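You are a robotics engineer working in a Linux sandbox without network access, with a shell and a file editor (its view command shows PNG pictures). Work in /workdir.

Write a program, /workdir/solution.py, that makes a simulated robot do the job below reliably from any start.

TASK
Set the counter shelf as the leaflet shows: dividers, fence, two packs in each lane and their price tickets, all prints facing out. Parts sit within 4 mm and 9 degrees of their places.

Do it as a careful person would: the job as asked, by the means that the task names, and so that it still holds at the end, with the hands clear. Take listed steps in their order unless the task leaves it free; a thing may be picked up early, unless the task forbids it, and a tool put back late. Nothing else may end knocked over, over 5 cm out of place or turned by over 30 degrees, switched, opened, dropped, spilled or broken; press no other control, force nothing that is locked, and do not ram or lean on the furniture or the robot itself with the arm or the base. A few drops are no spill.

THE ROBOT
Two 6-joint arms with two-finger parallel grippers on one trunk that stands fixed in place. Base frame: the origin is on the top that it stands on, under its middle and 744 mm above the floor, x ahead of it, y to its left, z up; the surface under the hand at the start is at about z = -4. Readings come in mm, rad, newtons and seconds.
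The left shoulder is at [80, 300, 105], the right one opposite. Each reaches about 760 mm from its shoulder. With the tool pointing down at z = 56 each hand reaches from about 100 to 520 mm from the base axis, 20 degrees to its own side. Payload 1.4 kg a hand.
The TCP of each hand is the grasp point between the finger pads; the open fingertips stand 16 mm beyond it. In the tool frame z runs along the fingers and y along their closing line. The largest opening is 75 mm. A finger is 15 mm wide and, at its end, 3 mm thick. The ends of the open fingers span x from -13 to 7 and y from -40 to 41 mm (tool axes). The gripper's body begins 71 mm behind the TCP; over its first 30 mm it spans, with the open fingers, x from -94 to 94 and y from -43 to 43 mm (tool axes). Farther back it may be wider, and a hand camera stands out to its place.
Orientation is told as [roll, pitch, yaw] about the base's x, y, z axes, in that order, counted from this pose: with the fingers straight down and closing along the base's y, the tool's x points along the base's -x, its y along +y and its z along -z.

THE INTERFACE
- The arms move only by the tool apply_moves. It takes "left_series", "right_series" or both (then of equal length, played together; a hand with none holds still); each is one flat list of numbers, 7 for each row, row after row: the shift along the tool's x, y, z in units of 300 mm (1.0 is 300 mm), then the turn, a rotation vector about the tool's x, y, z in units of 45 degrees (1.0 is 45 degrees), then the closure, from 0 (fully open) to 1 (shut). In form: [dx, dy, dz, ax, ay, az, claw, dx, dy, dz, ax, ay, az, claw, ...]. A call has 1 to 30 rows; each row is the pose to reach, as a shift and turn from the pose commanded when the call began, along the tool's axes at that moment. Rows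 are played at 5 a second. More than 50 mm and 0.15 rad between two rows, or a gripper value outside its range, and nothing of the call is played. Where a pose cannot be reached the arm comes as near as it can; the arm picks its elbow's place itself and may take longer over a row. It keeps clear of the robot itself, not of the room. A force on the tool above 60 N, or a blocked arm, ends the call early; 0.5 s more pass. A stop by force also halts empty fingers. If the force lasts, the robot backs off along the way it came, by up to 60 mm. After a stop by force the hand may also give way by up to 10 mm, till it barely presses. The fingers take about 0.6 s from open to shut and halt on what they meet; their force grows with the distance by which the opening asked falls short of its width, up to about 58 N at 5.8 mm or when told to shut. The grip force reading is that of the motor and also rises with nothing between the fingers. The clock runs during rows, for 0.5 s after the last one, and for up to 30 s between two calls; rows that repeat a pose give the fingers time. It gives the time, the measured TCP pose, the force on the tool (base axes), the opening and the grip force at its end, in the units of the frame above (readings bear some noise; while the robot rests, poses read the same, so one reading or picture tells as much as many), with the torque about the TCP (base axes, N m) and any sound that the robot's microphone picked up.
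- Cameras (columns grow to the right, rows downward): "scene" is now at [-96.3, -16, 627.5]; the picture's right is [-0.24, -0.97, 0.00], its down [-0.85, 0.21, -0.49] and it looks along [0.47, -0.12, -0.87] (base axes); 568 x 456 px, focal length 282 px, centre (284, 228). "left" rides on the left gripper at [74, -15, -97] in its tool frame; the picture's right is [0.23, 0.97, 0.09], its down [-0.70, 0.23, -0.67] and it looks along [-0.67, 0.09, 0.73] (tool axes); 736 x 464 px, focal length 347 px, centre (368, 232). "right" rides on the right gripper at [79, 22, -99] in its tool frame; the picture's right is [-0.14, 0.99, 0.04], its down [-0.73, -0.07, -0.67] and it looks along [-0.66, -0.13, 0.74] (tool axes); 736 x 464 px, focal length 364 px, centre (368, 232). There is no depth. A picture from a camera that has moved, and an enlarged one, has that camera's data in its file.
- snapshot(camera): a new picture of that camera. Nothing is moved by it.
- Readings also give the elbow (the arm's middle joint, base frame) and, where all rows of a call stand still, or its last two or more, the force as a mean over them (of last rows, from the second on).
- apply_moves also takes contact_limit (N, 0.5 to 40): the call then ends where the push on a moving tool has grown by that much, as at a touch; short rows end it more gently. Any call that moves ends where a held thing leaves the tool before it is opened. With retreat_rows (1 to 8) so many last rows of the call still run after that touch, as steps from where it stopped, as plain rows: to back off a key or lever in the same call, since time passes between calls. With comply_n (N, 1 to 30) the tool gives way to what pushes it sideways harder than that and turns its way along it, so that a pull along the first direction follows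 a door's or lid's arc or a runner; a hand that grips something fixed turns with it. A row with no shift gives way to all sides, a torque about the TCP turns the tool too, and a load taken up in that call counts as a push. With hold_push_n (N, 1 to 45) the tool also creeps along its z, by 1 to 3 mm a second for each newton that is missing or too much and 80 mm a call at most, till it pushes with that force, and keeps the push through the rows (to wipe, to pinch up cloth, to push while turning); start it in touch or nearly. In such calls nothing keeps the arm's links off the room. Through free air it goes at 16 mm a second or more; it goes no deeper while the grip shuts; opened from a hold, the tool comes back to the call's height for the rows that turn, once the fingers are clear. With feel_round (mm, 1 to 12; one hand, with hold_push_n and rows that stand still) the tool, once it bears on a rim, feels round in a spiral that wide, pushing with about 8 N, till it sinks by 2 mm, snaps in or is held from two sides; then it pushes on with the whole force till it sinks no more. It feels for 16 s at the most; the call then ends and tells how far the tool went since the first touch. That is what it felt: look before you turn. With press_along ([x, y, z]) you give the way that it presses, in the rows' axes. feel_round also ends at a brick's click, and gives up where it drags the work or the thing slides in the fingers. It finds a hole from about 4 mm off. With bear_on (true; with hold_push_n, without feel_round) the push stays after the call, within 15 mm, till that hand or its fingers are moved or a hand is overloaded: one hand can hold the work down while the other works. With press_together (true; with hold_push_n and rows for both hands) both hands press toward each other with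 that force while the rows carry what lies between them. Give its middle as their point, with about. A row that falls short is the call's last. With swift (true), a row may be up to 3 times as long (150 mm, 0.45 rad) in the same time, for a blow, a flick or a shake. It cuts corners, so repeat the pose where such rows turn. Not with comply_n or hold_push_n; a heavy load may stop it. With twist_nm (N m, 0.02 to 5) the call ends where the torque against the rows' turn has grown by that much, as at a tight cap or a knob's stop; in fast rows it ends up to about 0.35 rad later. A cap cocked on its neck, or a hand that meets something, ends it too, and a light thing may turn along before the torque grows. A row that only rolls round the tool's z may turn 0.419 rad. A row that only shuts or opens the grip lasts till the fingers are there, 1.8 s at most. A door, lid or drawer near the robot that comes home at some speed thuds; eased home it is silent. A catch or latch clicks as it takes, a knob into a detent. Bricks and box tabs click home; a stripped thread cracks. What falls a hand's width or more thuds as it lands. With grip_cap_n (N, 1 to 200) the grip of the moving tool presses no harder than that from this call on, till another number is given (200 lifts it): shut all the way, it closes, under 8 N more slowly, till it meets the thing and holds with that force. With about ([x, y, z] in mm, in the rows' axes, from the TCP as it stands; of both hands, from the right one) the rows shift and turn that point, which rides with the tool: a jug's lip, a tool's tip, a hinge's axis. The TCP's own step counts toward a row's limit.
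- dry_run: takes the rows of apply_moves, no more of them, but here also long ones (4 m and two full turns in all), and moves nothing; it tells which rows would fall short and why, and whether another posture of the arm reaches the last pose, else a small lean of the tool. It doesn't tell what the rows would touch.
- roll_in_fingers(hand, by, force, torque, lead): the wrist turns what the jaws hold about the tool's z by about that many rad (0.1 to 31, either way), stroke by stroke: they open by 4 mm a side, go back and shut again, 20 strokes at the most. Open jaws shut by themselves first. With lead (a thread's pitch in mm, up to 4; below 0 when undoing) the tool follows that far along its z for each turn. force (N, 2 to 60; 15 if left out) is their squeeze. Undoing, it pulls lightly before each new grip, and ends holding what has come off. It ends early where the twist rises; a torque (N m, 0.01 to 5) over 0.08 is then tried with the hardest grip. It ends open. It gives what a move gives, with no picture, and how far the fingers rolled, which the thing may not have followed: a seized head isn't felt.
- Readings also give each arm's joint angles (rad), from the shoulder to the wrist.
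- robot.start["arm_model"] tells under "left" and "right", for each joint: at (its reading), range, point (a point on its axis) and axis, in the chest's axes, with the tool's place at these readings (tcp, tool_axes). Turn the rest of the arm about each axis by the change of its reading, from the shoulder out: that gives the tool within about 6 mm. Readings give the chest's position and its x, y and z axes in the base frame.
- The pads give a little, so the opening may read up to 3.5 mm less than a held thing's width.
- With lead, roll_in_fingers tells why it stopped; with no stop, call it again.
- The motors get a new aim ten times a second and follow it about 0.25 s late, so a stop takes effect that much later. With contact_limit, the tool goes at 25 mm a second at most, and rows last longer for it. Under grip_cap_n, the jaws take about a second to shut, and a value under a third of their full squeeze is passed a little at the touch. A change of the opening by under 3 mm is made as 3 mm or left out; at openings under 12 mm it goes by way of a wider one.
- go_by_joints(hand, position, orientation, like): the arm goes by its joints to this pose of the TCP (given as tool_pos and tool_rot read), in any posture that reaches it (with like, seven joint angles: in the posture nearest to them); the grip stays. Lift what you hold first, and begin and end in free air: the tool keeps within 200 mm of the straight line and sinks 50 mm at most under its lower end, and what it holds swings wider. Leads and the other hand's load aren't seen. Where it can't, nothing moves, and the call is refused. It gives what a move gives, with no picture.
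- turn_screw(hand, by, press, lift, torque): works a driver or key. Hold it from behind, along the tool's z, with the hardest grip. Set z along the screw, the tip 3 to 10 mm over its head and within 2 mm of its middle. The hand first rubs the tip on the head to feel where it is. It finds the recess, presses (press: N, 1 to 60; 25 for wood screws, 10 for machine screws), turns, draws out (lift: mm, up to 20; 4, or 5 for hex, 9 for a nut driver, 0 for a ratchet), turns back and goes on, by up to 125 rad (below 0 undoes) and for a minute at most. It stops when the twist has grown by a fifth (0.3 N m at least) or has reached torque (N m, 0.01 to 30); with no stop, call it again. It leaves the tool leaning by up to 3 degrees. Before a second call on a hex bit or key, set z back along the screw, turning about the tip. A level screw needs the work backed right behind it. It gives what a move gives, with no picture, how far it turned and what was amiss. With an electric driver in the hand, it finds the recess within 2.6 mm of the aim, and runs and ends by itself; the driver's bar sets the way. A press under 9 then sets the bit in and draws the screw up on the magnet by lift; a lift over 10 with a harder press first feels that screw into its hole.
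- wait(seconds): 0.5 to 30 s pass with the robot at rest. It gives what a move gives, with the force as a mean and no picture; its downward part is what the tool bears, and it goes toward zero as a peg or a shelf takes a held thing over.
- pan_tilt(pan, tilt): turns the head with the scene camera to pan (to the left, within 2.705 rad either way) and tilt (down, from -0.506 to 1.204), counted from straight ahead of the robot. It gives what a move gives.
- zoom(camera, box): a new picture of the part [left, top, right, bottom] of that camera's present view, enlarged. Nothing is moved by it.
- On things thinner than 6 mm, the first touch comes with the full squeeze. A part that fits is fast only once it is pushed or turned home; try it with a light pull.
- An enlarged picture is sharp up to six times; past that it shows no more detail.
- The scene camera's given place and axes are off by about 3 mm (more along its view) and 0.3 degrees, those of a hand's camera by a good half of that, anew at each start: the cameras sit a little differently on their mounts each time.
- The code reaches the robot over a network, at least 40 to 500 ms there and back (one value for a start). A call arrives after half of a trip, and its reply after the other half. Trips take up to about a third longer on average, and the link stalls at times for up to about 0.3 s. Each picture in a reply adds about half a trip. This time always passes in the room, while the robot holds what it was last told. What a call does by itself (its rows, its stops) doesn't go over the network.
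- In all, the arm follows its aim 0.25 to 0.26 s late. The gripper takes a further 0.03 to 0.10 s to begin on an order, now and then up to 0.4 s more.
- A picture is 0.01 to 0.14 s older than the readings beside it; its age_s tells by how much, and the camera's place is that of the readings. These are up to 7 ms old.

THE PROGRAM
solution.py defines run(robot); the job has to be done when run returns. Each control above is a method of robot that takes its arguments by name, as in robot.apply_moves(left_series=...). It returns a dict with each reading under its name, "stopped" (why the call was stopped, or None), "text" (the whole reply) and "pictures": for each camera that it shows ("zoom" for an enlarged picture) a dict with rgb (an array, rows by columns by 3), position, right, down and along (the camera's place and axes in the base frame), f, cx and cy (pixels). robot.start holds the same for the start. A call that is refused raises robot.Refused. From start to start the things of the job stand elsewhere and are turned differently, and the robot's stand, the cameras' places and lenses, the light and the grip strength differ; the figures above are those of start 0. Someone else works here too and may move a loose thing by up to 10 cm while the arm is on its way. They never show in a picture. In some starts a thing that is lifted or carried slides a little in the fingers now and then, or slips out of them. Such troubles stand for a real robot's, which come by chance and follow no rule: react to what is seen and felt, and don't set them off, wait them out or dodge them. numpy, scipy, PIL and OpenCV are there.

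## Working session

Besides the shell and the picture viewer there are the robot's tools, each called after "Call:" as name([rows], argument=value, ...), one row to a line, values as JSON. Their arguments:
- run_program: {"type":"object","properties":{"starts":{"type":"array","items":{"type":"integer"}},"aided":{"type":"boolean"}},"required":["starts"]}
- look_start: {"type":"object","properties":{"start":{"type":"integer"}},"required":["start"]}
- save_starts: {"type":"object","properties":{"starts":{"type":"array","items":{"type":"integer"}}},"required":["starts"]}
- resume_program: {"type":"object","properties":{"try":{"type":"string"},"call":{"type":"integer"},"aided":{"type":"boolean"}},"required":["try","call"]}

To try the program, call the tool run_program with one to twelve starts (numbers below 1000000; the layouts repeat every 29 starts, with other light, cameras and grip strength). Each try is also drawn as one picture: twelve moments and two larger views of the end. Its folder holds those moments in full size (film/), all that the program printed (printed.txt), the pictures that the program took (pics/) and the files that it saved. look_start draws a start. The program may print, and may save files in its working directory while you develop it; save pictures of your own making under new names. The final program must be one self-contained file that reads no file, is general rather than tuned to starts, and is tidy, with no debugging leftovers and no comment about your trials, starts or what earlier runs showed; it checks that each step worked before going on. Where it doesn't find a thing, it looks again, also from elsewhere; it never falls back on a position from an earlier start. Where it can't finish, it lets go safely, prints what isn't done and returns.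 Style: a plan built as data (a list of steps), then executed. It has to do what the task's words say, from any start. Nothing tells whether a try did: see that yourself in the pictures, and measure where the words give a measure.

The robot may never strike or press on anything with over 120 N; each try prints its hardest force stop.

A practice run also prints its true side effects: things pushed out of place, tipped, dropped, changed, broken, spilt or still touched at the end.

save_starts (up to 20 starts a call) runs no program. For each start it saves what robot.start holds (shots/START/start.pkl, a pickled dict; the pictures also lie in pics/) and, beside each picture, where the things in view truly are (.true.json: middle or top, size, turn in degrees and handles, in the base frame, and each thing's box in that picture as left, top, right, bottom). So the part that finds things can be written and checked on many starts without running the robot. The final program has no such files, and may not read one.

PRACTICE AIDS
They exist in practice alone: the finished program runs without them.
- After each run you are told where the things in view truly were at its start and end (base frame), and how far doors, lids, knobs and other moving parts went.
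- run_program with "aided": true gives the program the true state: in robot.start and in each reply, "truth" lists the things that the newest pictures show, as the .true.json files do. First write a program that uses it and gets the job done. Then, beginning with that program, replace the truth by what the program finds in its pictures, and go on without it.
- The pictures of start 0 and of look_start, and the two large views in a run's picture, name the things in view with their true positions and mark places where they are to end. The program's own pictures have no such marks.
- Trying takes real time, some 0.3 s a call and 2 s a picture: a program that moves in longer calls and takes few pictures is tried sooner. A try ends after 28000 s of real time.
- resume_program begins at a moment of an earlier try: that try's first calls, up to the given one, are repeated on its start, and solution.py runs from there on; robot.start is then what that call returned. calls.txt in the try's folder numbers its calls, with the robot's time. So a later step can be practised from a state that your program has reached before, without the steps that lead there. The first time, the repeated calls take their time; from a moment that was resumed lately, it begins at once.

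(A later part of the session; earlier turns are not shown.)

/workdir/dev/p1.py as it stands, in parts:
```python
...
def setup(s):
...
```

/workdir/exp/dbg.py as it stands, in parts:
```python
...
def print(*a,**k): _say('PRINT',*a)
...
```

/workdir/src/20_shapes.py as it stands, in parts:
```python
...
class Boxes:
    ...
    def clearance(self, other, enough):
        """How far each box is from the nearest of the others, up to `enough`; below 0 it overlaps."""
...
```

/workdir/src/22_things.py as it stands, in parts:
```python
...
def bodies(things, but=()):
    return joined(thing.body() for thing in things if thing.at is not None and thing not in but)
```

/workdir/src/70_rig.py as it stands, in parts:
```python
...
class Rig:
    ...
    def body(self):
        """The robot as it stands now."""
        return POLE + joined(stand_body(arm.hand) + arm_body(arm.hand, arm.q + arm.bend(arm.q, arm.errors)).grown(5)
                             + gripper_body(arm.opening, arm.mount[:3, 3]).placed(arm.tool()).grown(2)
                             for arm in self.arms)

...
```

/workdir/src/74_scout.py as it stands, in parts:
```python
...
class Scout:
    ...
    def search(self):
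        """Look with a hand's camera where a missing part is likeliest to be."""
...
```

```bash
cd /workdir; cat dev/drops.py; python dev/drops.py 'runs/0[23]*' 2>&1 | cut -c1-260 | tail -60; cat dev/lib.py dev/ed.py dev/mk.sh dev/mkd.sh dev/par.sh
```

```text
from rp import *
import json,numpy as np
for d in sorted(glob.glob('/workdir/runs/'+sys.argv[1])):
    try: R=replies(d.split('/')[-1])
    except Exception: continue
    n=0
    for c,e in R.items():
        if e[1]=='apply_moves' and e[2].get('grip_cap_n',200)<200: g=e; n+=1
        if 'left the tool' in (e[3].get('stopped') or ''):
            h='left' if 'left hand' in e[3]['stopped'] else 'right'
            print(d.split('/')[-1],c,'grasp#',n,'dt',round(e[3]['time']-g[3]['time'],1),'t',e[3]['time'],g[3][h+'_tool_pos'],'->',e[3][h+'_tool_pos'],e[3][h+'_tool_rot'],'w',g[3][h+'_gripper_width'],e[3][h+'_gripper_width'],'F',g[3][h+'_grasp_force'],[l for l in e[3]['text'].splitlines() if 'sound' in l or 'thud' in l])
import sys,glob,os,time; sys.path.insert(0,'/workdir/dev'); os.chdir('/workdir')
from ld import *
for _f in sorted(glob.glob('/workdir/src/*.py')): exec(compile(open(_f).read(),_f,'exec'))
np.set_printoptions(precision=2,suppress=True,linewidth=200)
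def draw(view,pts,im=None,col=(255,0,255),k=1):
    if im is None: im=cv2.resize(view.rgb.clip(0,255).astype(np.uint8),None,fx=k,fy=k,interpolation=cv2.INTER_CUBIC)
    for u in (view.pixels(pts)+.5)*k-.5: cv2.circle(im,tuple(np.rint(u*16).astype(int).clip(-1e6,1e6).astype(int)),10,col,-1,cv2.LINE_AA,4)
    return im
def scat(x,y,c=None,w=260,h=200,title=''):
    im=np.full((h,w,3),255,np.uint8); x=np.array(x,float); y=np.array(y,float); cv2.rectangle(im,(0,0),(w-1,h-1),(0,0,0))
    fx=lambda v:int(10+(v-x.min())/(np.ptp(x)+1e-9)*(w-20)); fy=lambda v:int(h-18-(v-y.min())/(np.ptp(y)+1e-9)*(h-36))
    cv2.line(im,(fx(0),0),(fx(0),h),(200,200,200)) if x.min()<0<x.max() else 0; cv2.line(im,(0,fy(0)),(w,fy(0)),(200,200,200)) if y.min()<0<y.max() else 0
    for i in range(len(x)): cv2.circle(im,(fx(x[i]),fy(y[i])),2,(255,0,0) if c is None or c[i]>0 else (0,0,255),-1)
    cv2.putText(im,f'{title} y {y.min():.1f}..{y.max():.1f}',(3,12),0,.4,(0,0,0)); cv2.putText(im,f'x {x.min():.2f}..{x.max():.2f}',(3,h-4),0,.4,(0,0,0)); return im
def wire(view,B,im,col=(255,0,255),k=1):
    for c in B.corners():
        if view.local(c)[:,2].min()<10: continue
        u=((view.pixels(c)+.5)*k-.5)*16
        for i in range(8):
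            for b in (1,2,4):
                if not i&b: cv2.line(im,tuple(map(int,u[i])),tuple(map(int,u[i|b])),col,1,cv2.LINE_AA,4)
    return im
def img(view,k=1): return cv2.resize(view.rgb.clip(0,255).astype(np.uint8),None,fx=k,fy=k,interpolation=cv2.INTER_CUBIC if k>1 else cv2.INTER_AREA)
def qread(r,h):
    j=r[h+'_joint angles']; g=1 if h=='left' else -1
    return np.array([-g*j[0],j[1],j[3],j[4],g*(j[5]-math.pi/2),g*j[6]])
import glob
def F(f): return glob.glob(f'/workdir/src/{f}*')[0] if f[0].isdigit() else '/workdir/'+f
def sub(f,a,b,c=1):
    f=F(f); s=open(f).read(); assert a in s,(f,a); open(f,'w').write(s.replace(a,b,c))
def span(f,a,b,new):
    """replace from a up to (not including) b; b=None: to the end"""
    f=F(f); s=open(f).read(); i=s.index(a); j=len(s) if b is None else s.index(b,i+1); open(f,'w').write(s[:i]+new+s[j:])
#!/bin/bash
cd /workdir; cat src/*.py exp/$1.py > solution.py; python -c "import solution"
#!/bin/bash
cd /workdir; cat src/*.py exp/dbg.py > solution.py; echo "D.limit=${1:-99}" >> solution.py; python -c "import solution"
#!/bin/bash
export OMP_NUM_THREADS=1 OPENBLAS_NUM_THREADS=1; cd /workdir; python dev/$1.py $(seq 0 14) >/tmp/a 2>&1 & python dev/$1.py $(seq 15 28) >/tmp/b 2>&1; wait; cat /tmp/a /tmp/b
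```

View /workdir/start0/pics/000_scene.png

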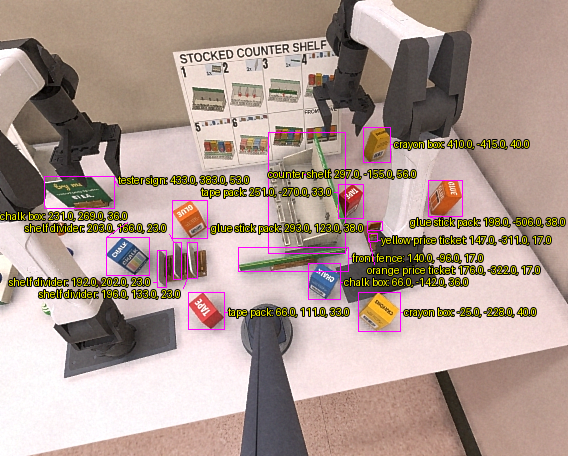

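```bash
cd /workdir; python dev/drops.py '0[23]*' 2>&1 | cut -c1-300 | tail -30; cat dev/ld.py dev/rp.py dev/t1.py dev/st.py dev/m.py
```

```text
026_start3 356 grasp# 8 dt 7.3 t 614.6 [49.2, -488.4, 82.1] -> [83.4, -480.3, 141.9] [0.073, -0.443, -2.986] w 53.1 24.2 F 11.3 []
032_start29 1410 grasp# 14 dt 25.9 t 1322.4 [-33.3, -212.2, 75.1] -> [308.9, -448.8, 106.7] [-0.033, 0.356, 1.08] w 48.5 25.8 F 15.9 []
032_start41 623 grasp# 10 dt 8.0 t 700.3 [466.6, -126.5, 65.8] -> [437.6, -145.0, 274.3] [-0.47, 0.002, 1.728] w 35.0 0.3 F 12.4 []
032_start47 1086 grasp# 12 dt 7.5 t 1217.7 [125.0, -156.8, 71.5] -> [171.6, -131.6, 141.5] [0.007, 0.153, 0.693] w 52.2 37.4 F 15.3 []
032_start48 446 grasp# 4 dt 8.7 t 379.1 [348.6, 20.4, 80.5] -> [360.6, 67.7, 205.9] [0.255, -0.176, -1.99] w 55.8 27.5 F 17.4 []
import pickle,glob,cv2,numpy as np
def load(D):
    d=pickle.load(open(D+'/data.pkl','rb'))
    fs=[f for f in sorted(glob.glob(D+'/pics/*.png'),key=lambda f:int(f.split('/')[-1].split('_')[0])) if not f.split('/')[-1].startswith('000')]
    assert len(fs)==len(d['pics']),(len(fs),len(d['pics']))
    for p,f in zip(d['pics'],fs): p['file']=f; p['rgb']=cv2.imread(f)[:,:,::-1].copy()
    return d
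def mont(ims,out,cols=3,sc=1.,rgb=True):
    h=max(i.shape[0] for i in ims);w=max(i.shape[1] for i in ims)
    ims=[cv2.copyMakeBorder(i,0,h-i.shape[0],0,w-i.shape[1],0) for i in ims]
    ims=[cv2.resize(i,None,fx=sc,fy=sc,interpolation=cv2.INTER_AREA if sc<1 else cv2.INTER_CUBIC) for i in ims]
    while len(ims)%cols: ims.append(ims[0]*0)
    im=np.vstack([np.hstack(ims[i:i+cols]) for i in range(0,len(ims),cols)])
    cv2.imwrite(out,im[:,:,::-1] if rgb and im.ndim==3 else im)
import sys,pickle,glob
def replies(run):
    f=open(glob.glob('/workdir/runs/'+run)[0]+'/replies.pkl','rb'); out={}
    while True:
        try: e=pickle.load(f)
        except EOFError: return out
        out[e[0]]=e
if __name__=='__main__':
    R=replies(sys.argv[1])
    for c in sys.argv[2:]:
        e=R[int(c)]; print(c,e[1],[l[:420] for l in e[3]['text'].splitlines() if not l.startswith(('left_','right_','chest','head','time'))], e[3].get('right_joint angles'),e[3].get('left_joint angles'))
from lib import *
def mkview(v):
    p=dict(v[0]); p['rgb']=cv2.imread(p['file'])[:,:,::-1]; w=View(p,v[1],Boxes(*v[2])); w.white=v[3]; w.file=p['file']; return w
def events(pat,kind):
    for f in sorted(glob.glob(f'runs/{pat}/events.pkl')):
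        for e in pickle.load(open(f,'rb')):
            if e[1]==kind: yield f.split('/')[1],e
if __name__=='__main__':
    best={}
    for run,(c,_,r,P,VV,B) in events('032*','refit'):
        if not r or (P[1] and P[5]<1.5): continue
        t=Thing(P[0],P[1],P[2],P[3])
        for v in VV:
            w=View({**v[0],'rgb':np.zeros((464,736,3)) if 'zoom' not in v[0]['file'] else np.zeros((456,568,3))},v[1],Boxes(*v[2]))
            for name,(n,u,d) in dict(front=((0,-1,0),(1,0,0),(0,0,-1)),back=((0,1,0),(-1,0,0),(0,0,-1)),side=((1,0,0),(0,1,0),(0,0,-1)),top=((0,0,1),(1,0,0),(0,-1,0))).items():
                if name in('side','top') and t.kind!='pack': continue
                n,u,d=map(np.array,(n,u,d)); C=apply(t.at,[(n+a*u+b*d)*t.half for a in(-.9,0,.9) for b in(-.9,-.3,.3,.9)])
                e=apply(inverse(t.at),w.eye)-n*t.half; res=w.f*(e@n)/(e@e)*w.sees(C,Boxes(*B)).mean()**6
                k=(t.kind,t.colour or '',name)
                if res>best.get(k,(0,))[0]: best[k]=(res,v,t,n,u,d)
    ims=[]
    for k in sorted(best,key=lambda k:(k[0]!='pack',k)):
        res,v,t,n,u,d=best[k]; w=mkview(v); W_,H_=int(abs(u@t.half)*5/t.scale),int(abs(d@t.half)*5/t.scale); W_=min(W_,160)
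        g=n+np.linspace(-1,1,W_)[None,:,None]*u+np.linspace(-1,1,H_)[:,None,None]*d
        ims.append(w.sample(w.pixels(apply(t.at,g*t.half))).astype(np.uint8)); print(k,round(res,1),end=' ')
    mont(ims,'v/a.png',8)
from lib import *
import pickle
def unplain(o,memo):
    if isinstance(o,dict) and '__c' in o:
        if o['__id'] in memo: return memo[o['__id']]
        x=object.__new__(globals()[o['__c']]); memo[o['__id']]=x
        for k,v in o.items():
            if not k.startswith('__'): setattr(x,k,unplain(v,memo))
        return x
    if isinstance(o,list): return [unplain(v,memo) for v in o]
    return o
def state(path):
    W,arms,parts,a=unplain(pickle.load(open(path,'rb')),{})
    for x in arms: x.is_allowed=lambda a,q:True
    return W,arms,parts,a
def limits(W,arm,p,site,grips):
    r=Room(W,arm,[p]); o=[]
    named=[(str(t),t.body()) for t in W.known if t is not p]+[('clutter',W.clutter),('pillars',r.pillars),('table',boxes([(-150, 1000), (-1500, 1500), (-60, TABLE)])),('walls',W.walls)]
    for g in grips:
        Q=site.postures(arm,g,.05)
        if Q is None: continue
        G=gripper_body(g.width+LEAST_PLAY,arm.mount[:3,3]).placed([arm.tool(q) for q in Q]); n=len(G)//4
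        c=min((round(float(G.clearance(b,30).min())),t,divmod(int(G.clearance(b,30).argmin()),n)) for t,b in named)
        gp=r.gaps(Q,g.width+LEAST_PLAY,p.body(inverse(g.tool))); gp[:3,0]=60
        o.append((gp.min(),gp.min(0).round(),c,g.tool[:3,3].round(),round(math.degrees(math.acos(-g.tool[2,2]))),g.tool[:3,2].round(1),g.tool[:3,1].round(),round(r.site_cost(p,g,site),1)))
    for e in sorted(o,key=lambda e:-e[0])[:6]: print('  ',arm.hand,*e[1:])
import sys,glob; sys.path.insert(0,'/workdir/dev')
from ld import *
D=glob.glob('/workdir/runs/'+sys.argv[1])[0]; cols=int(sys.argv[2]); sc=float(sys.argv[3]); fs=[]
for n in sys.argv[4:]:
    if '_start' in n: D=glob.glob('/workdir/runs/'+n)[0]
    else: fs+=sorted(glob.glob(f'{D}/f{int(n):03d}*.jpg' if n.isdigit() else f'{D}/{n}'))
ims=[cv2.imread(f) for f in fs]
for i,f in zip(ims,fs): cv2.putText(i,f.split('start')[-1],(4,18),0,.6,(0,0,255),2)
mont(ims,'/workdir/v/a.png',cols,sc,False)
```

```bash
cd /workdir; cat dev/replay2.py dev/w1.py dev/p2.py dev/lg.sh dev/sum.py; grep -n "yellow ticket" runs/032_start29/log.txt | cut -c1-200 | head -30
```

```text
"""replay.py srcdir run... : replays a run through its own sources and stores the filter's events"""
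import sys,glob,pickle,json,os,cv2,numpy as np
os.chdir('/workdir')
for f in sorted(glob.glob(sys.argv[1]+'/*.py')): exec(compile(open(f).read(),f,'exec'))
class Fake:
    class Refused(Exception): pass
    def __init__(s,run):
        s.R=[]; f=open(f'runs/{run}/replies.pkl','rb')
        try:
            while 1: s.R.append(pickle.load(f))
        except EOFError: pass
        s.F=sorted(glob.glob(f'runs/{run}/pics/*.png'),key=lambda f:int(f.split('/')[-1].split('_')[0]))[3:]; s.n=0
        p=f'runs/{run}/start.pkl'; s.start=pickle.load(open(p if os.path.exists(p) else f"shots/{run.split('start')[1]}/start.pkl",'rb'))
    def __getattr__(s,name):
        def g(**k):
            s.n,n,k0,r,P=s.R.pop(0); assert n==name,(s.n,n,name)
            for c,p in P.items():
                p['file']=s.F.pop(0); assert c in p['file'],(c,p['file']); p['rgb']=cv2.imread(p['file'])[:,:,::-1]
            return {**r,'pictures':P}
        return g
B=lambda b:(b.centres,b.axes,b.halves)
def W(): return [(t.kind,t.colour,t.at,t.scale,t.seat is not None) for t in S['w'].world.known]
def V(v): return (v.pic,v.at,B(v.blockers))
def pre(cls,name,fn):
    f=getattr(cls,name)
    def g(s,*a,**k): fn(s,*a,**k); return f(s,*a,**k)
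    setattr(cls,name,g)
S={}
def ev(*a): S['E'].append((S['r'].n,*a))
pre(View,'__init__',lambda s,p,*a,**k:setattr(s,'pic',{a:b for a,b in p.items() if a!='rgb'}))
pre(Worker,'__init__',lambda s,*a:S.update(w=s))
def V(v): return (v.pic,v.at,B(v.blockers),v.white)
_refit=Scout.refit
def refit(s,part,views,*a,**k):
    r=_refit(s,part,views,*a,**k); ev('refit',r,(part.kind,part.colour,part.at,part.scale,part.seat is not None,part.front),[V(v) for v in views],B(bodies(s.world.known,[part]))); return r
Scout.refit=refit
pre(World,'take_in_parts',lambda s,v:ev('take_in',V(v),W(),B(s.walls)))
for name in sys.argv[2:]:
    S.update(E=[],r=Fake(name))
    try: run(S['r'])
    except AssertionError as e: print('diverged',e)
    pickle.dump(S['E'],open(f'runs/{name}/events.pkl','wb')); print(name,S['r'].n,len(S['E']))
from s3 import *
for s in map(int,sys.argv[1:]):
    W=World(); t0=time.time()
    for n in 'AB':
        v=sview(s,n)
        if v is None or not W.missing: break
        W.take_in_fixtures(v,v.whole); W.take_in_parts(v)
    v=sview(s); TT=tthings(v,s); d=(W.shelf.at-TT[0].at)[:3,3]; o=''
    for p in W.parts:
        if p.at is None: o+=f' MISS({p})'; continue
        tr=[t for t in TT if (t.kind,t.colour)==(p.kind,p.colour)]
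        if not tr: continue
        t=min(tr,key=lambda t:np.linalg.norm((t.at-p.at)[:2,3]+d[:2])); e=np.linalg.norm((t.at-p.at)[:2,3]+d[:2]); a=math.degrees(wrap(yaw_of(t.at)-yaw_of(p.at)))
        if e>9 or 5<abs(a)<175: o+=f' OFF({p} {e:.0f} {a:.0f})'
        elif p.colour and abs(a)>90 and p.front>0: o+=f' FLIP({p} {p.front:.2f})'
    print(s,n,round(time.time()-t0),'nosign'*(W.sign.at is None),len(W.clutter),o,flush=True)
    pickle.dump(W,open(f'dev/cache/w{s}.pkl','wb'))
from p1 import *
def why(r,p,G,site):
    best=[]
    for g in G:
        Q=site.postures(r.arm,g,.05)
        if Q is None: continue
        gp=r.gaps(Q,g.width+LEAST_PLAY,p.body(inverse(g.tool))); gp[:3,0]=60; best.append((gp.min(),gp.min(0).round().astype(int),gp.argmin(0)))
    b=max(best,key=lambda e:e[0],default=None)
    return '-' if b is None else f'ok{sum(e[0]>0 for e in best)}' if b[0]>3 else f'{b[1]}{b[2]}'
for s in map(int,sys.argv[1:]):
    W,arms=setup(s); rnd=np.random.default_rng(s+int(os.environ.get('SEED',0))*100)
    for a in arms: a.errors[:6]=rnd.normal(size=6)*.025; a.errors[8:11]=rnd.normal(size=3)*4
    t0=time.time(); N=0
    for st in build_plan(W.lanes):
        P=[p for p in W.parts if (p.kind,p.colour)==(st.kind,st.colour) and p.seat is None]
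        for n in range(5):
            m=choose_move(W,arms,P,st.seat(P[0])) or print(f'<{s} clear {P[0]}>',end='') or choose_clearing_move(W,arms,P[0])
            if m is None or n==4:
                p=P[0]; G=grips_on(p); R=[Room(W,a,[p]) for a in arms]
                print(s,p,n,p.at[:2,3].round(),'take',[why(r,p,G,Site(W,p,p.at)) for r in R],'put',[why(r,p,G,Site(W,p,W.shelf.at@st.seat(p))) for r in R],len(W.free_poses(p,Boxes())))
                break
            p=m.part; N+=1; p.at=m.target.at
            for a in arms: a.q=PARKED
            m.arm.q=m.target.postures(m.arm,m.grip,.05)[1]
            if m.target.seat is not None: break
        p.seat=st.seat(p); W.move_shelf(W.shelf.at)
    print(f'[{s}:{N-16} {time.time()-t0:.0f}s]',end=' ')
#!/bin/bash
# lg.sh run c0 c1 [pattern]
awk -v a=$2 -v b=$3 '{n=substr($2,2)+0} n>=a&&n<=b' /workdir/runs/$1/log.txt | grep -E "${4:-.}" | sed -E 's/ +/ /g; s/\[ /[/g' | cut -c1-170
import sys,glob,re,json,numpy as np
for d in sorted(glob.glob('/workdir/runs/'+sys.argv[1]),key=lambda d:(d.split('_')[-2],int(d.split('start')[-1]))):
    L=open(d+'/log.txt').read().splitlines(); o=[]
    J=[np.array([float(v) for v in re.search(r'array\(\[(.*?)\]',l).group(1).split(',')]) for l in L if 'JUDGE' in l and 'array' in l]
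    print(d.split('/')[-1],'steps',sum('STEP' in l and 'True' in l for l in L),'relays',sum("'relay'" in l for l in L),'worst',round(max(map(np.linalg.norm,J),default=0),1))
    last=None
    for l in L:
        if re.search('PRINT|STOPPED|SOUND|STEP.*False|Error|EVENT',l):
            t=re.sub(r'^ *\d+ ','',l).replace('PRINT ','').replace('Setback: ','')[:130]; m=t.split(' ',1)[-1]
            if m==last: o[-1]+=' +'
            else: o.append(t)
            last=m
    if o: print('   '+' | '.join(o[:int(sys.argv[2]) if len(sys.argv)>2 else 14]))
202:   464 c417   refit yellow ticket None #69 s0.00/0.0 [0. 0. 0. 0. 0. 0.] front 0.5 False ERR [  -0.9 -419.3    0.2] t0
208:   469 c419   refit yellow ticket False #74 s0.39/99 [ 0.5 -1.  -0.6  0.   0.  -0.2] front 0.5 False ERR [  -0.9 -419.3    0.2] t0
858:  2338 c2266   refit yellow ticket None #227 s0.00/0.0 [0. 0. 0. 0. 0. 0.] front 0.5 False ERR [  -0.9 -419.2    0.2] t0
923:  2456 c2381   refit yellow ticket True #247 s0.62/99 [ 2.7 -1.7 -0.5  0.   0.   0.1] front 0.5 False ERR [  -3.8 -417.7   -0.2] t0
924:  2456 c2446 MOVE yellow ticket ('right', 'shelf', 0.4, [184.0, 102.0], [340.0, -108.0], 'z', [-0.17, -0.0, -0.98], 'y', [-0.0, -1.0, -0.0])
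927:  2476 c2450   refit yellow ticket True #249 s0.62/94 [ 0.8  7.4 -0.2 -0.   0.   0. ] front 1.7 False ERR [  -4.1 -425.2   -0.4] t0
930:  2480 c2452   refit yellow ticket False #250 s0.40/81 [0.5 1.1 0.  0.  0.  0.1] front 1.7 False ERR [  -4.1 -425.2   -0.4] t0
931:  2480 c2453   refit yellow ticket True #251 s0.42/142 [ 0.6  1.1 -0.  -0.   0.   0.1] front 1.7 False ERR [  -4.6 -426.3   -0.5] t0
934:  2484 c2455   refit yellow ticket False #252 s0.38/81 [ 0.4 -0.1  0.1 -0.  -0.  -0.2] front 1.7 False ERR [  -4.6 -426.3   -0.5] t0
935:  2484 c2456   refit yellow ticket True #253 s0.43/135 [ 0.3 -0.2 -0.  -0.   0.  -0. ] front 1.7 False ERR [  -4.9 -426.1   -0.5] t0
938:  2489 c2458 PRINT Setback: the fingers missed the yellow ticket.
955:  2559 c2519   refit yellow ticket None #257 s0.00/0.0 [0. 0. 0. 0. 0. 0.] front 0.7 False ERR [  26.7 -241.3    0.2] t0
958:  2572 c2522   refit yellow ticket False #259 s0.32/99 [-2.4 -0.9 -0.7 -0.  -0.  -0.2] front 0.7 False ERR [  26.7 -241.3    0.2] t0
961:  2584 c2525   refit yellow ticket True #261 s0.55/99 [-2.9  0.9 -1.3  0.  -0.  -0.1] front 0.7 False ERR [  29.6 -242.    -1.1] t0
962:  2584 c2526 MOVE yellow ticket ('right', 'shelf', 1.7, [139.0, -73.0], [340.0, -108.0], 'z', [0.0, 0.0, -1.0], 'y', [-0.0, -1.0, -0.0])
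965:  2600 c2531   refit yellow ticket True #263 s0.46/86 [-2.3 -1.2 -0.3  0.   0.   0.2] front 0.9 False ERR [  31.8 -240.6   -1.3] t0
968:  2604 c2533   refit yellow ticket True #264 s0.42/73 [ 0.8 -0.1  0.1  0.   0.   0.2] front 0.9 False ERR [  31.  -240.5   -1.3] t0
971:  2607 c2535   refit yellow ticket False #265 s0.37/74 [-0.2 -0.1 -0.   0.   0.  -0.1] front 0.9 False ERR [  31.  -240.5   -1.3] t0
972:  2607 c2536   refit yellow ticket False #266 s0.36/94 [ 0.3 -1.  -0.   0.  -0.   0. ] front 0.9 False ERR [  31.  -240.5   -1.3] t0
973:  2607 c2536 PRINT Setback: the yellow ticket is not where it was.
989:  2681 c2597   refit yellow ticket None #268 s0.00/0.0 [0. 0. 0. 0. 0. 0.] front 0.7 False ERR [  26.8 -241.3    0.2] t0
991:  2691 c2600   refit yellow ticket False #269 s0.15/99 [-1.3 -0.9 -0.6  0.  -0.  -0. ] front 0.7 False ERR [  26.8 -241.3    0.2] t0
993:  2705 c2603   refit yellow ticket False #270 s0.27/99 [ 0.1 -0.1 -0.1 -0.  -0.   0.2] front 0.7 False ERR [  26.8 -241.3    0.2] t0
995:  2717 c2606   refit yellow ticket False #271 s0.38/37 [ 0.3 -0.7 -0.  -0.  -0.  -0.2] front 0.7 False ERR [  26.8 -241.3    0.2] t0
996:  2717 c2609 MOVE yellow ticket ('right', 'shelf', 2.0, [141.0, -74.0], [340.0, -108.0], 'z', [-0.47, -0.0, -0.88], 'y', [-0.0, -1.0, -0.0])
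999:  2732 c2614   refit yellow ticket False #273 s0.25/75 [-0.8 -0.6 -0.3  0.  -0.  -0.2] front 0.7 False ERR [  26.8 -241.3    0.2] t0
1000:  2732 c2615   refit yellow ticket True #274 s0.43/148 [ 0.7 -0.1  0.2 -0.  -0.  -1.7] front 0.7 False ERR [  26.2 -241.2    0.4] t0
1003:  2736 c2617   refit yellow ticket False #275 s0.13/85 [-2.6  0.8 -0.  -0.   0.  -1.1] front 0.7 False ERR [  26.2 -241.2    0.4] t0
1004:  2736 c2618   refit yellow ticket True #276 s0.40/126 [ 0.1 -0.7  0.1 -0.  -0.  -0.2] front 0.7 False ERR [  26.  -240.5    0.5] t0
1007:  2740 c2620   refit yellow ticket False #277 s0.22/79 [-0.9  0.2 -0.  -0.   0.  -0.2] front 0.7 False ERR [  26.  -240.5    0.5] t0
```

```bash
cd /workdir; cat dev/p1.py dev/s3.py | head -70; cat > dev/k1.py <<'E'
from p1 import *
o=[];n=[];f=[]
for s in range(29):
    W,arms=setup(s)
    P=[p for p in W.parts if p.kind!='pack']
    o.append(round(min(p.body().clearance(bodies([q for q in P if q.kind!=p.kind]),200)[0] for p in P)))
    n.append([round(max(gap(p.at,q.at)[0] for p in P for q in P if p.kind==q.kind==k)) for k in ('ticket','divider')])
print(o,n)
E
python dev/k1.py
```

```text
from s3 import *
def setup(s):
    W=pickle.load(open(f'dev/cache/w{s}.pkl','rb')); v=sview(s); TT=tthings(v,s); d=(W.shelf.at-TT[0].at)[:3,3]
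    for t in TT[1:]:
        P=[p for p in W.parts if (t.kind,t.colour)==(p.kind,p.colour)]
        if not P: continue
        p=min(P,key=lambda p:40 if p.at is None else np.linalg.norm((t.at-p.at)[:2,3]+d[:2]))
        p.at=shifted(t.at,d); p.at[2,3]=TABLE+p.half[2]+6*p.scale*(p.kind!='pack')
    st=pickle.load(open(f'shots/{s}/start.pkl','rb'))
    arms=[Arm(h,inverse(forward(h,qread(st,h)))@camera_pose(st['pictures'][h]),lambda a,q:Room(W,a).gaps([q],20)[0,4]>7) for h in HANDS]
    for a in arms: a.q=PARKED
    return W,arms
if __name__=='__main__':
  for s in map(int,sys.argv[1:]):
    W,arms=setup(s); o=f'{s:2d} {math.degrees(yaw_of(W.shelf.at)):4.0f} '; t0=time.time()
    for st in build_plan(W.lanes):
        P=[p for p in W.parts if (p.kind,p.colour)==(st.kind,st.colour) and p.seat is None]; o+=st.kind[0]
        for n in range(3):
            m=choose_move(W,arms,P,st.seat(P[0]))
            if m is None: o+='NONE'; p=P[0]; break
            p=m.part; p.at=m.target.at; o+=m.arm.hand[0].upper()
            for a in arms: a.q=PARKED
            m.arm.q=m.target.postures(m.arm,m.grip,.05)[1]
            if m.target.seat is not None: o+=f'{m.cost:.0f}'; break
        o+=' '; p.seat=st.seat(p); W.move_shelf(W.shelf.at)
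    print(o,round(time.time()-t0),flush=True)
from s2 import *
def cropv(v,p,r,n=330):
    u=v.pixels(np.array(p,float)); k=v.f/v.local(np.array(p,float))[2]; z=n/(2*r*k)
    g=np.stack(np.meshgrid(np.arange(n),np.arange(n)),-1); w=View(dict(rgb=v.sample((g-n/2)/z+u),f=v.f*z,cx=0,cy=0),v.at,v.blockers); w.centre=(v.centre-u)*z+n/2; return w
def showfit(v,th,at,B=Boxes(),r=70,im=None,w=None):
    w=w or cropv(v,at[:3,3],r); im=w.rgb.copy() if im is None else im
    R=th.shape.in_sight(v,at,th.scale,B)
    if len(R):
        _,o,c=v.edge_offsets(R[:,:3],R[:,3:6],R[:,6:9],2); g=c*np.exp(-(o/1.2)**2)>.4
        draw(w,R[g,:3],im,(0,255,0)); draw(w,R[~g,:3],im)
    return im
if __name__=='__main__':
  ims=[]
  for s,kind,col,i in [(8,'divider',None,0),(22,'divider',None,1),(22,'ticket','red',0),(24,'ticket','yellow',0),(8,'ticket','yellow',0),(10,'fence',None,0),(22,'fence',None,0),(1,'pack','orange',0),(13,'pack','yellow',0),(0,'pack','blue',0)]:
    v=sview(s); C=find_colours(v); TT=tthings(v,s); sh=TT[0]
    f=Fit([v],sh.shape,sh.at,sh.scale,freedom((5,5,0),(0,0,.02),.01)).search(); D=f.at@inverse(sh.at)
    for t in TT: t.at=D@t.at; t.scale=f.scale
    t=[t for t in TT if (t.kind,t.colour)==(kind,col)][i]
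    c=candidates(v,t,TABLE+RACK_FLOOR*f.scale*(kind!='pack'),C,[sh],12)
    e=min(c,key=lambda e:np.linalg.norm((e[1]-t.at)[:2,3])); print(s,t,(e[1]-t.at)[:3,3],e[0],e[2:],paint(v,t,t.at,C,Boxes()))
    ims.append(showfit(v,t,e[1] if np.linalg.norm((e[1]-t.at)[:2,3])<20 else t.at,r=t.half.max()*1.1+15))
  mont(ims,'v/a.png',5)
[65, 52, 74, 44, 47, 60, 52, 28, 61, 58, 68, 54, 72, 77, 55, 56, 74, 66, 71, 47, 64, 67, 61, 70, 41, 57, 52, 63, 67] [[89, 69], [107, 70], [85, 77], [103, 71], [101, 83], [95, 79], [95, 82], [97, 70], [89, 87], [90, 66], [85, 53], [101, 104], [87, 74], [87, 64], [91, 78], [92, 60], [99, 62], [88, 72], [80, 66], [103, 87], [89, 82], [84, 69], [98, 77], [93, 76], [99, 67], [96, 95], [88, 94], [105, 52], [87, 66]]
```

```bash
cd /workdir; cat > dev/k2.py <<'E'
import re,glob,numpy as np,collections,sys
S=collections.defaultdict(list)
for f in glob.glob('/workdir/runs/'+sys.argv[1]+'/log.txt'):
    for l in open(f):
        m=re.search(r'c(\d+) +refit (?:\w+ )?(pack|ticket|divider|fence) (\w+) #(\d+) s([\d.]+)/(\d+) .* front [\d.]+ (False|\[).*ERR \[(.*?)\] t(\d+)',l)
        if m:
            e=np.array(m[8].split(),float); S[m[2],m[7]!='False',np.linalg.norm(e[:2])<5 and int(m[9])<6].append((float(m[5]),int(m[6]),f.split('/')[-2],m[4],e.round().tolist()))
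for k in sorted(S):
    v=np.array([e[0] for e in S[k]]); print(k,len(v),np.percentile(v,[0,1,3,10,50,90]).round(2), [e for e in sorted(S[k])[:4]] if k[2] else [e for e in sorted(S[k])[-3:]])
E
python dev/k2.py '03[12]*'
```

```text
('divider', False, True) 158 [0.04 0.27 0.39 0.44 0.6  0.78] [(0.04, 20, '031_start7', '37', [0.0, -1.0, 0.0]), (0.27, 46, '031_start7', '35', [0.0, -1.0, -0.0]), (0.27, 89, '032_start35', '10', [-0.0, -1.0, -0.0]), (0.35, 68, '032_start47', '30', [-1.0, -0.0, -0.0])]
('divider', True, np.False_) 3 [0.77 0.77 0.77 0.77 0.78 0.92] [(0.77, 28, '031_start0', '253', [-64.0, -1.0, -0.0]), (0.78, 10, '031_start0', '277', [-64.0, -1.0, -0.0]), (0.96, 20, '031_start0', '229', [-64.0, -1.0, -0.0])]
('divider', True, True) 317 [0.13 0.48 0.63 0.72 0.85 0.93] [(0.13, 2, '032_start42', '185', [-0.0, -1.0, 1.0]), (0.31, 157, '032_start46', '15', [0.0, 0.0, 1.0]), (0.45, 10, '032_start30', '180', [1.0, 0.0, 0.0]), (0.46, 14, '032_start30', '178', [1.0, -0.0, 1.0])]
('fence', False, True) 54 [0.32 0.37 0.44 0.61 0.8  0.9 ] [(0.32, 71, '032_start44', '50', [0.0, 3.0, -0.0]), (0.42, 39, '032_start48', '70', [0.0, -2.0, -0.0]), (0.45, 69, '032_start44', '49', [0.0, 3.0, -0.0]), (0.51, 42, '032_start40', '43', [0.0, -2.0, -0.0])]
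('fence', True, True) 94 [0.72 0.77 0.79 0.82 0.89 0.95] [(0.72, 121, '031_start4', '222', [0.0, 0.0, -1.0]), (0.77, 175, '032_start42', '187', [0.0, -1.0, 1.0]), (0.79, 235, '032_start44', '59', [-0.0, 0.0, -0.0]), (0.79, 328, '032_start29', '204', [-0.0, -1.0, -0.0])]
('pack', False, np.False_) 56 [0.01 0.02 0.04 0.09 0.26 0.87] [(0.94, 157, '031_start14', '129', [1.0, -5.0, -0.0]), (0.95, 121, '032_start40', '216', [-1.0, -5.0, 0.0]), (0.95, 149, '032_start48', '90', [-0.0, 5.0, -0.0])]
('pack', False, True) 778 [0.02 0.42 0.66 0.8  0.9  0.95] [(0.02, 1, '032_start35', '84', [-1.0, -0.0, -1.0]), (0.17, 19, '032_start46', '110', [1.0, -1.0, 0.0]), (0.21, 9, '031_start7', '137', [1.0, -2.0, 0.0]), (0.24, 155, '032_start42', '170', [4.0, 0.0, 0.0])]
('pack', True, True) 540 [0.63 0.72 0.75 0.79 0.88 0.93] [(0.63, 67, '031_start4', '223', [-1.0, -1.0, 0.0]), (0.63, 285, '031_start0', '124', [0.0, -1.0, 0.0]), (0.64, 200, '031_start4', '227', [-0.0, -1.0, 0.0]), (0.68, 222, '032_start44', '191', [-1.0, 1.0, -0.0])]
('ticket', False, np.False_) 157 [0.02 0.14 0.22 0.27 0.34 0.48] [(0.6, 69, '032_start29', '285', [25.0, -242.0, 0.0]), (0.62, 94, '032_start29', '249', [-4.0, -425.0, -0.0]), (0.62, 99, '032_start29', '247', [-4.0, -418.0, -0.0])]
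('ticket', False, True) 215 [0.46 0.62 0.66 0.7  0.8  0.9 ] [(0.46, 29, '031_start7', '138', [1.0, -0.0, 0.0]), (0.51, 78, '032_start42', '210', [-2.0, -0.0, -1.0]), (0.62, 82, '031_start7', '217', [0.0, -1.0, 0.0]), (0.63, 81, '032_start47', '297', [-1.0, -1.0, -0.0])]
('ticket', True, True) 110 [0.54 0.64 0.69 0.75 0.83 0.9 ] [(0.54, 50, '032_start29', '310', [-1.0, -1.0, -0.0]), (0.64, 67, '031_start4', '262', [-0.0, -0.0, -1.0]), (0.68, 113, '032_start41', '267', [-1.0, -1.0, 0.0]), (0.68, 119, '031_start7', '243', [0.0, -1.0, 0.0])]
```

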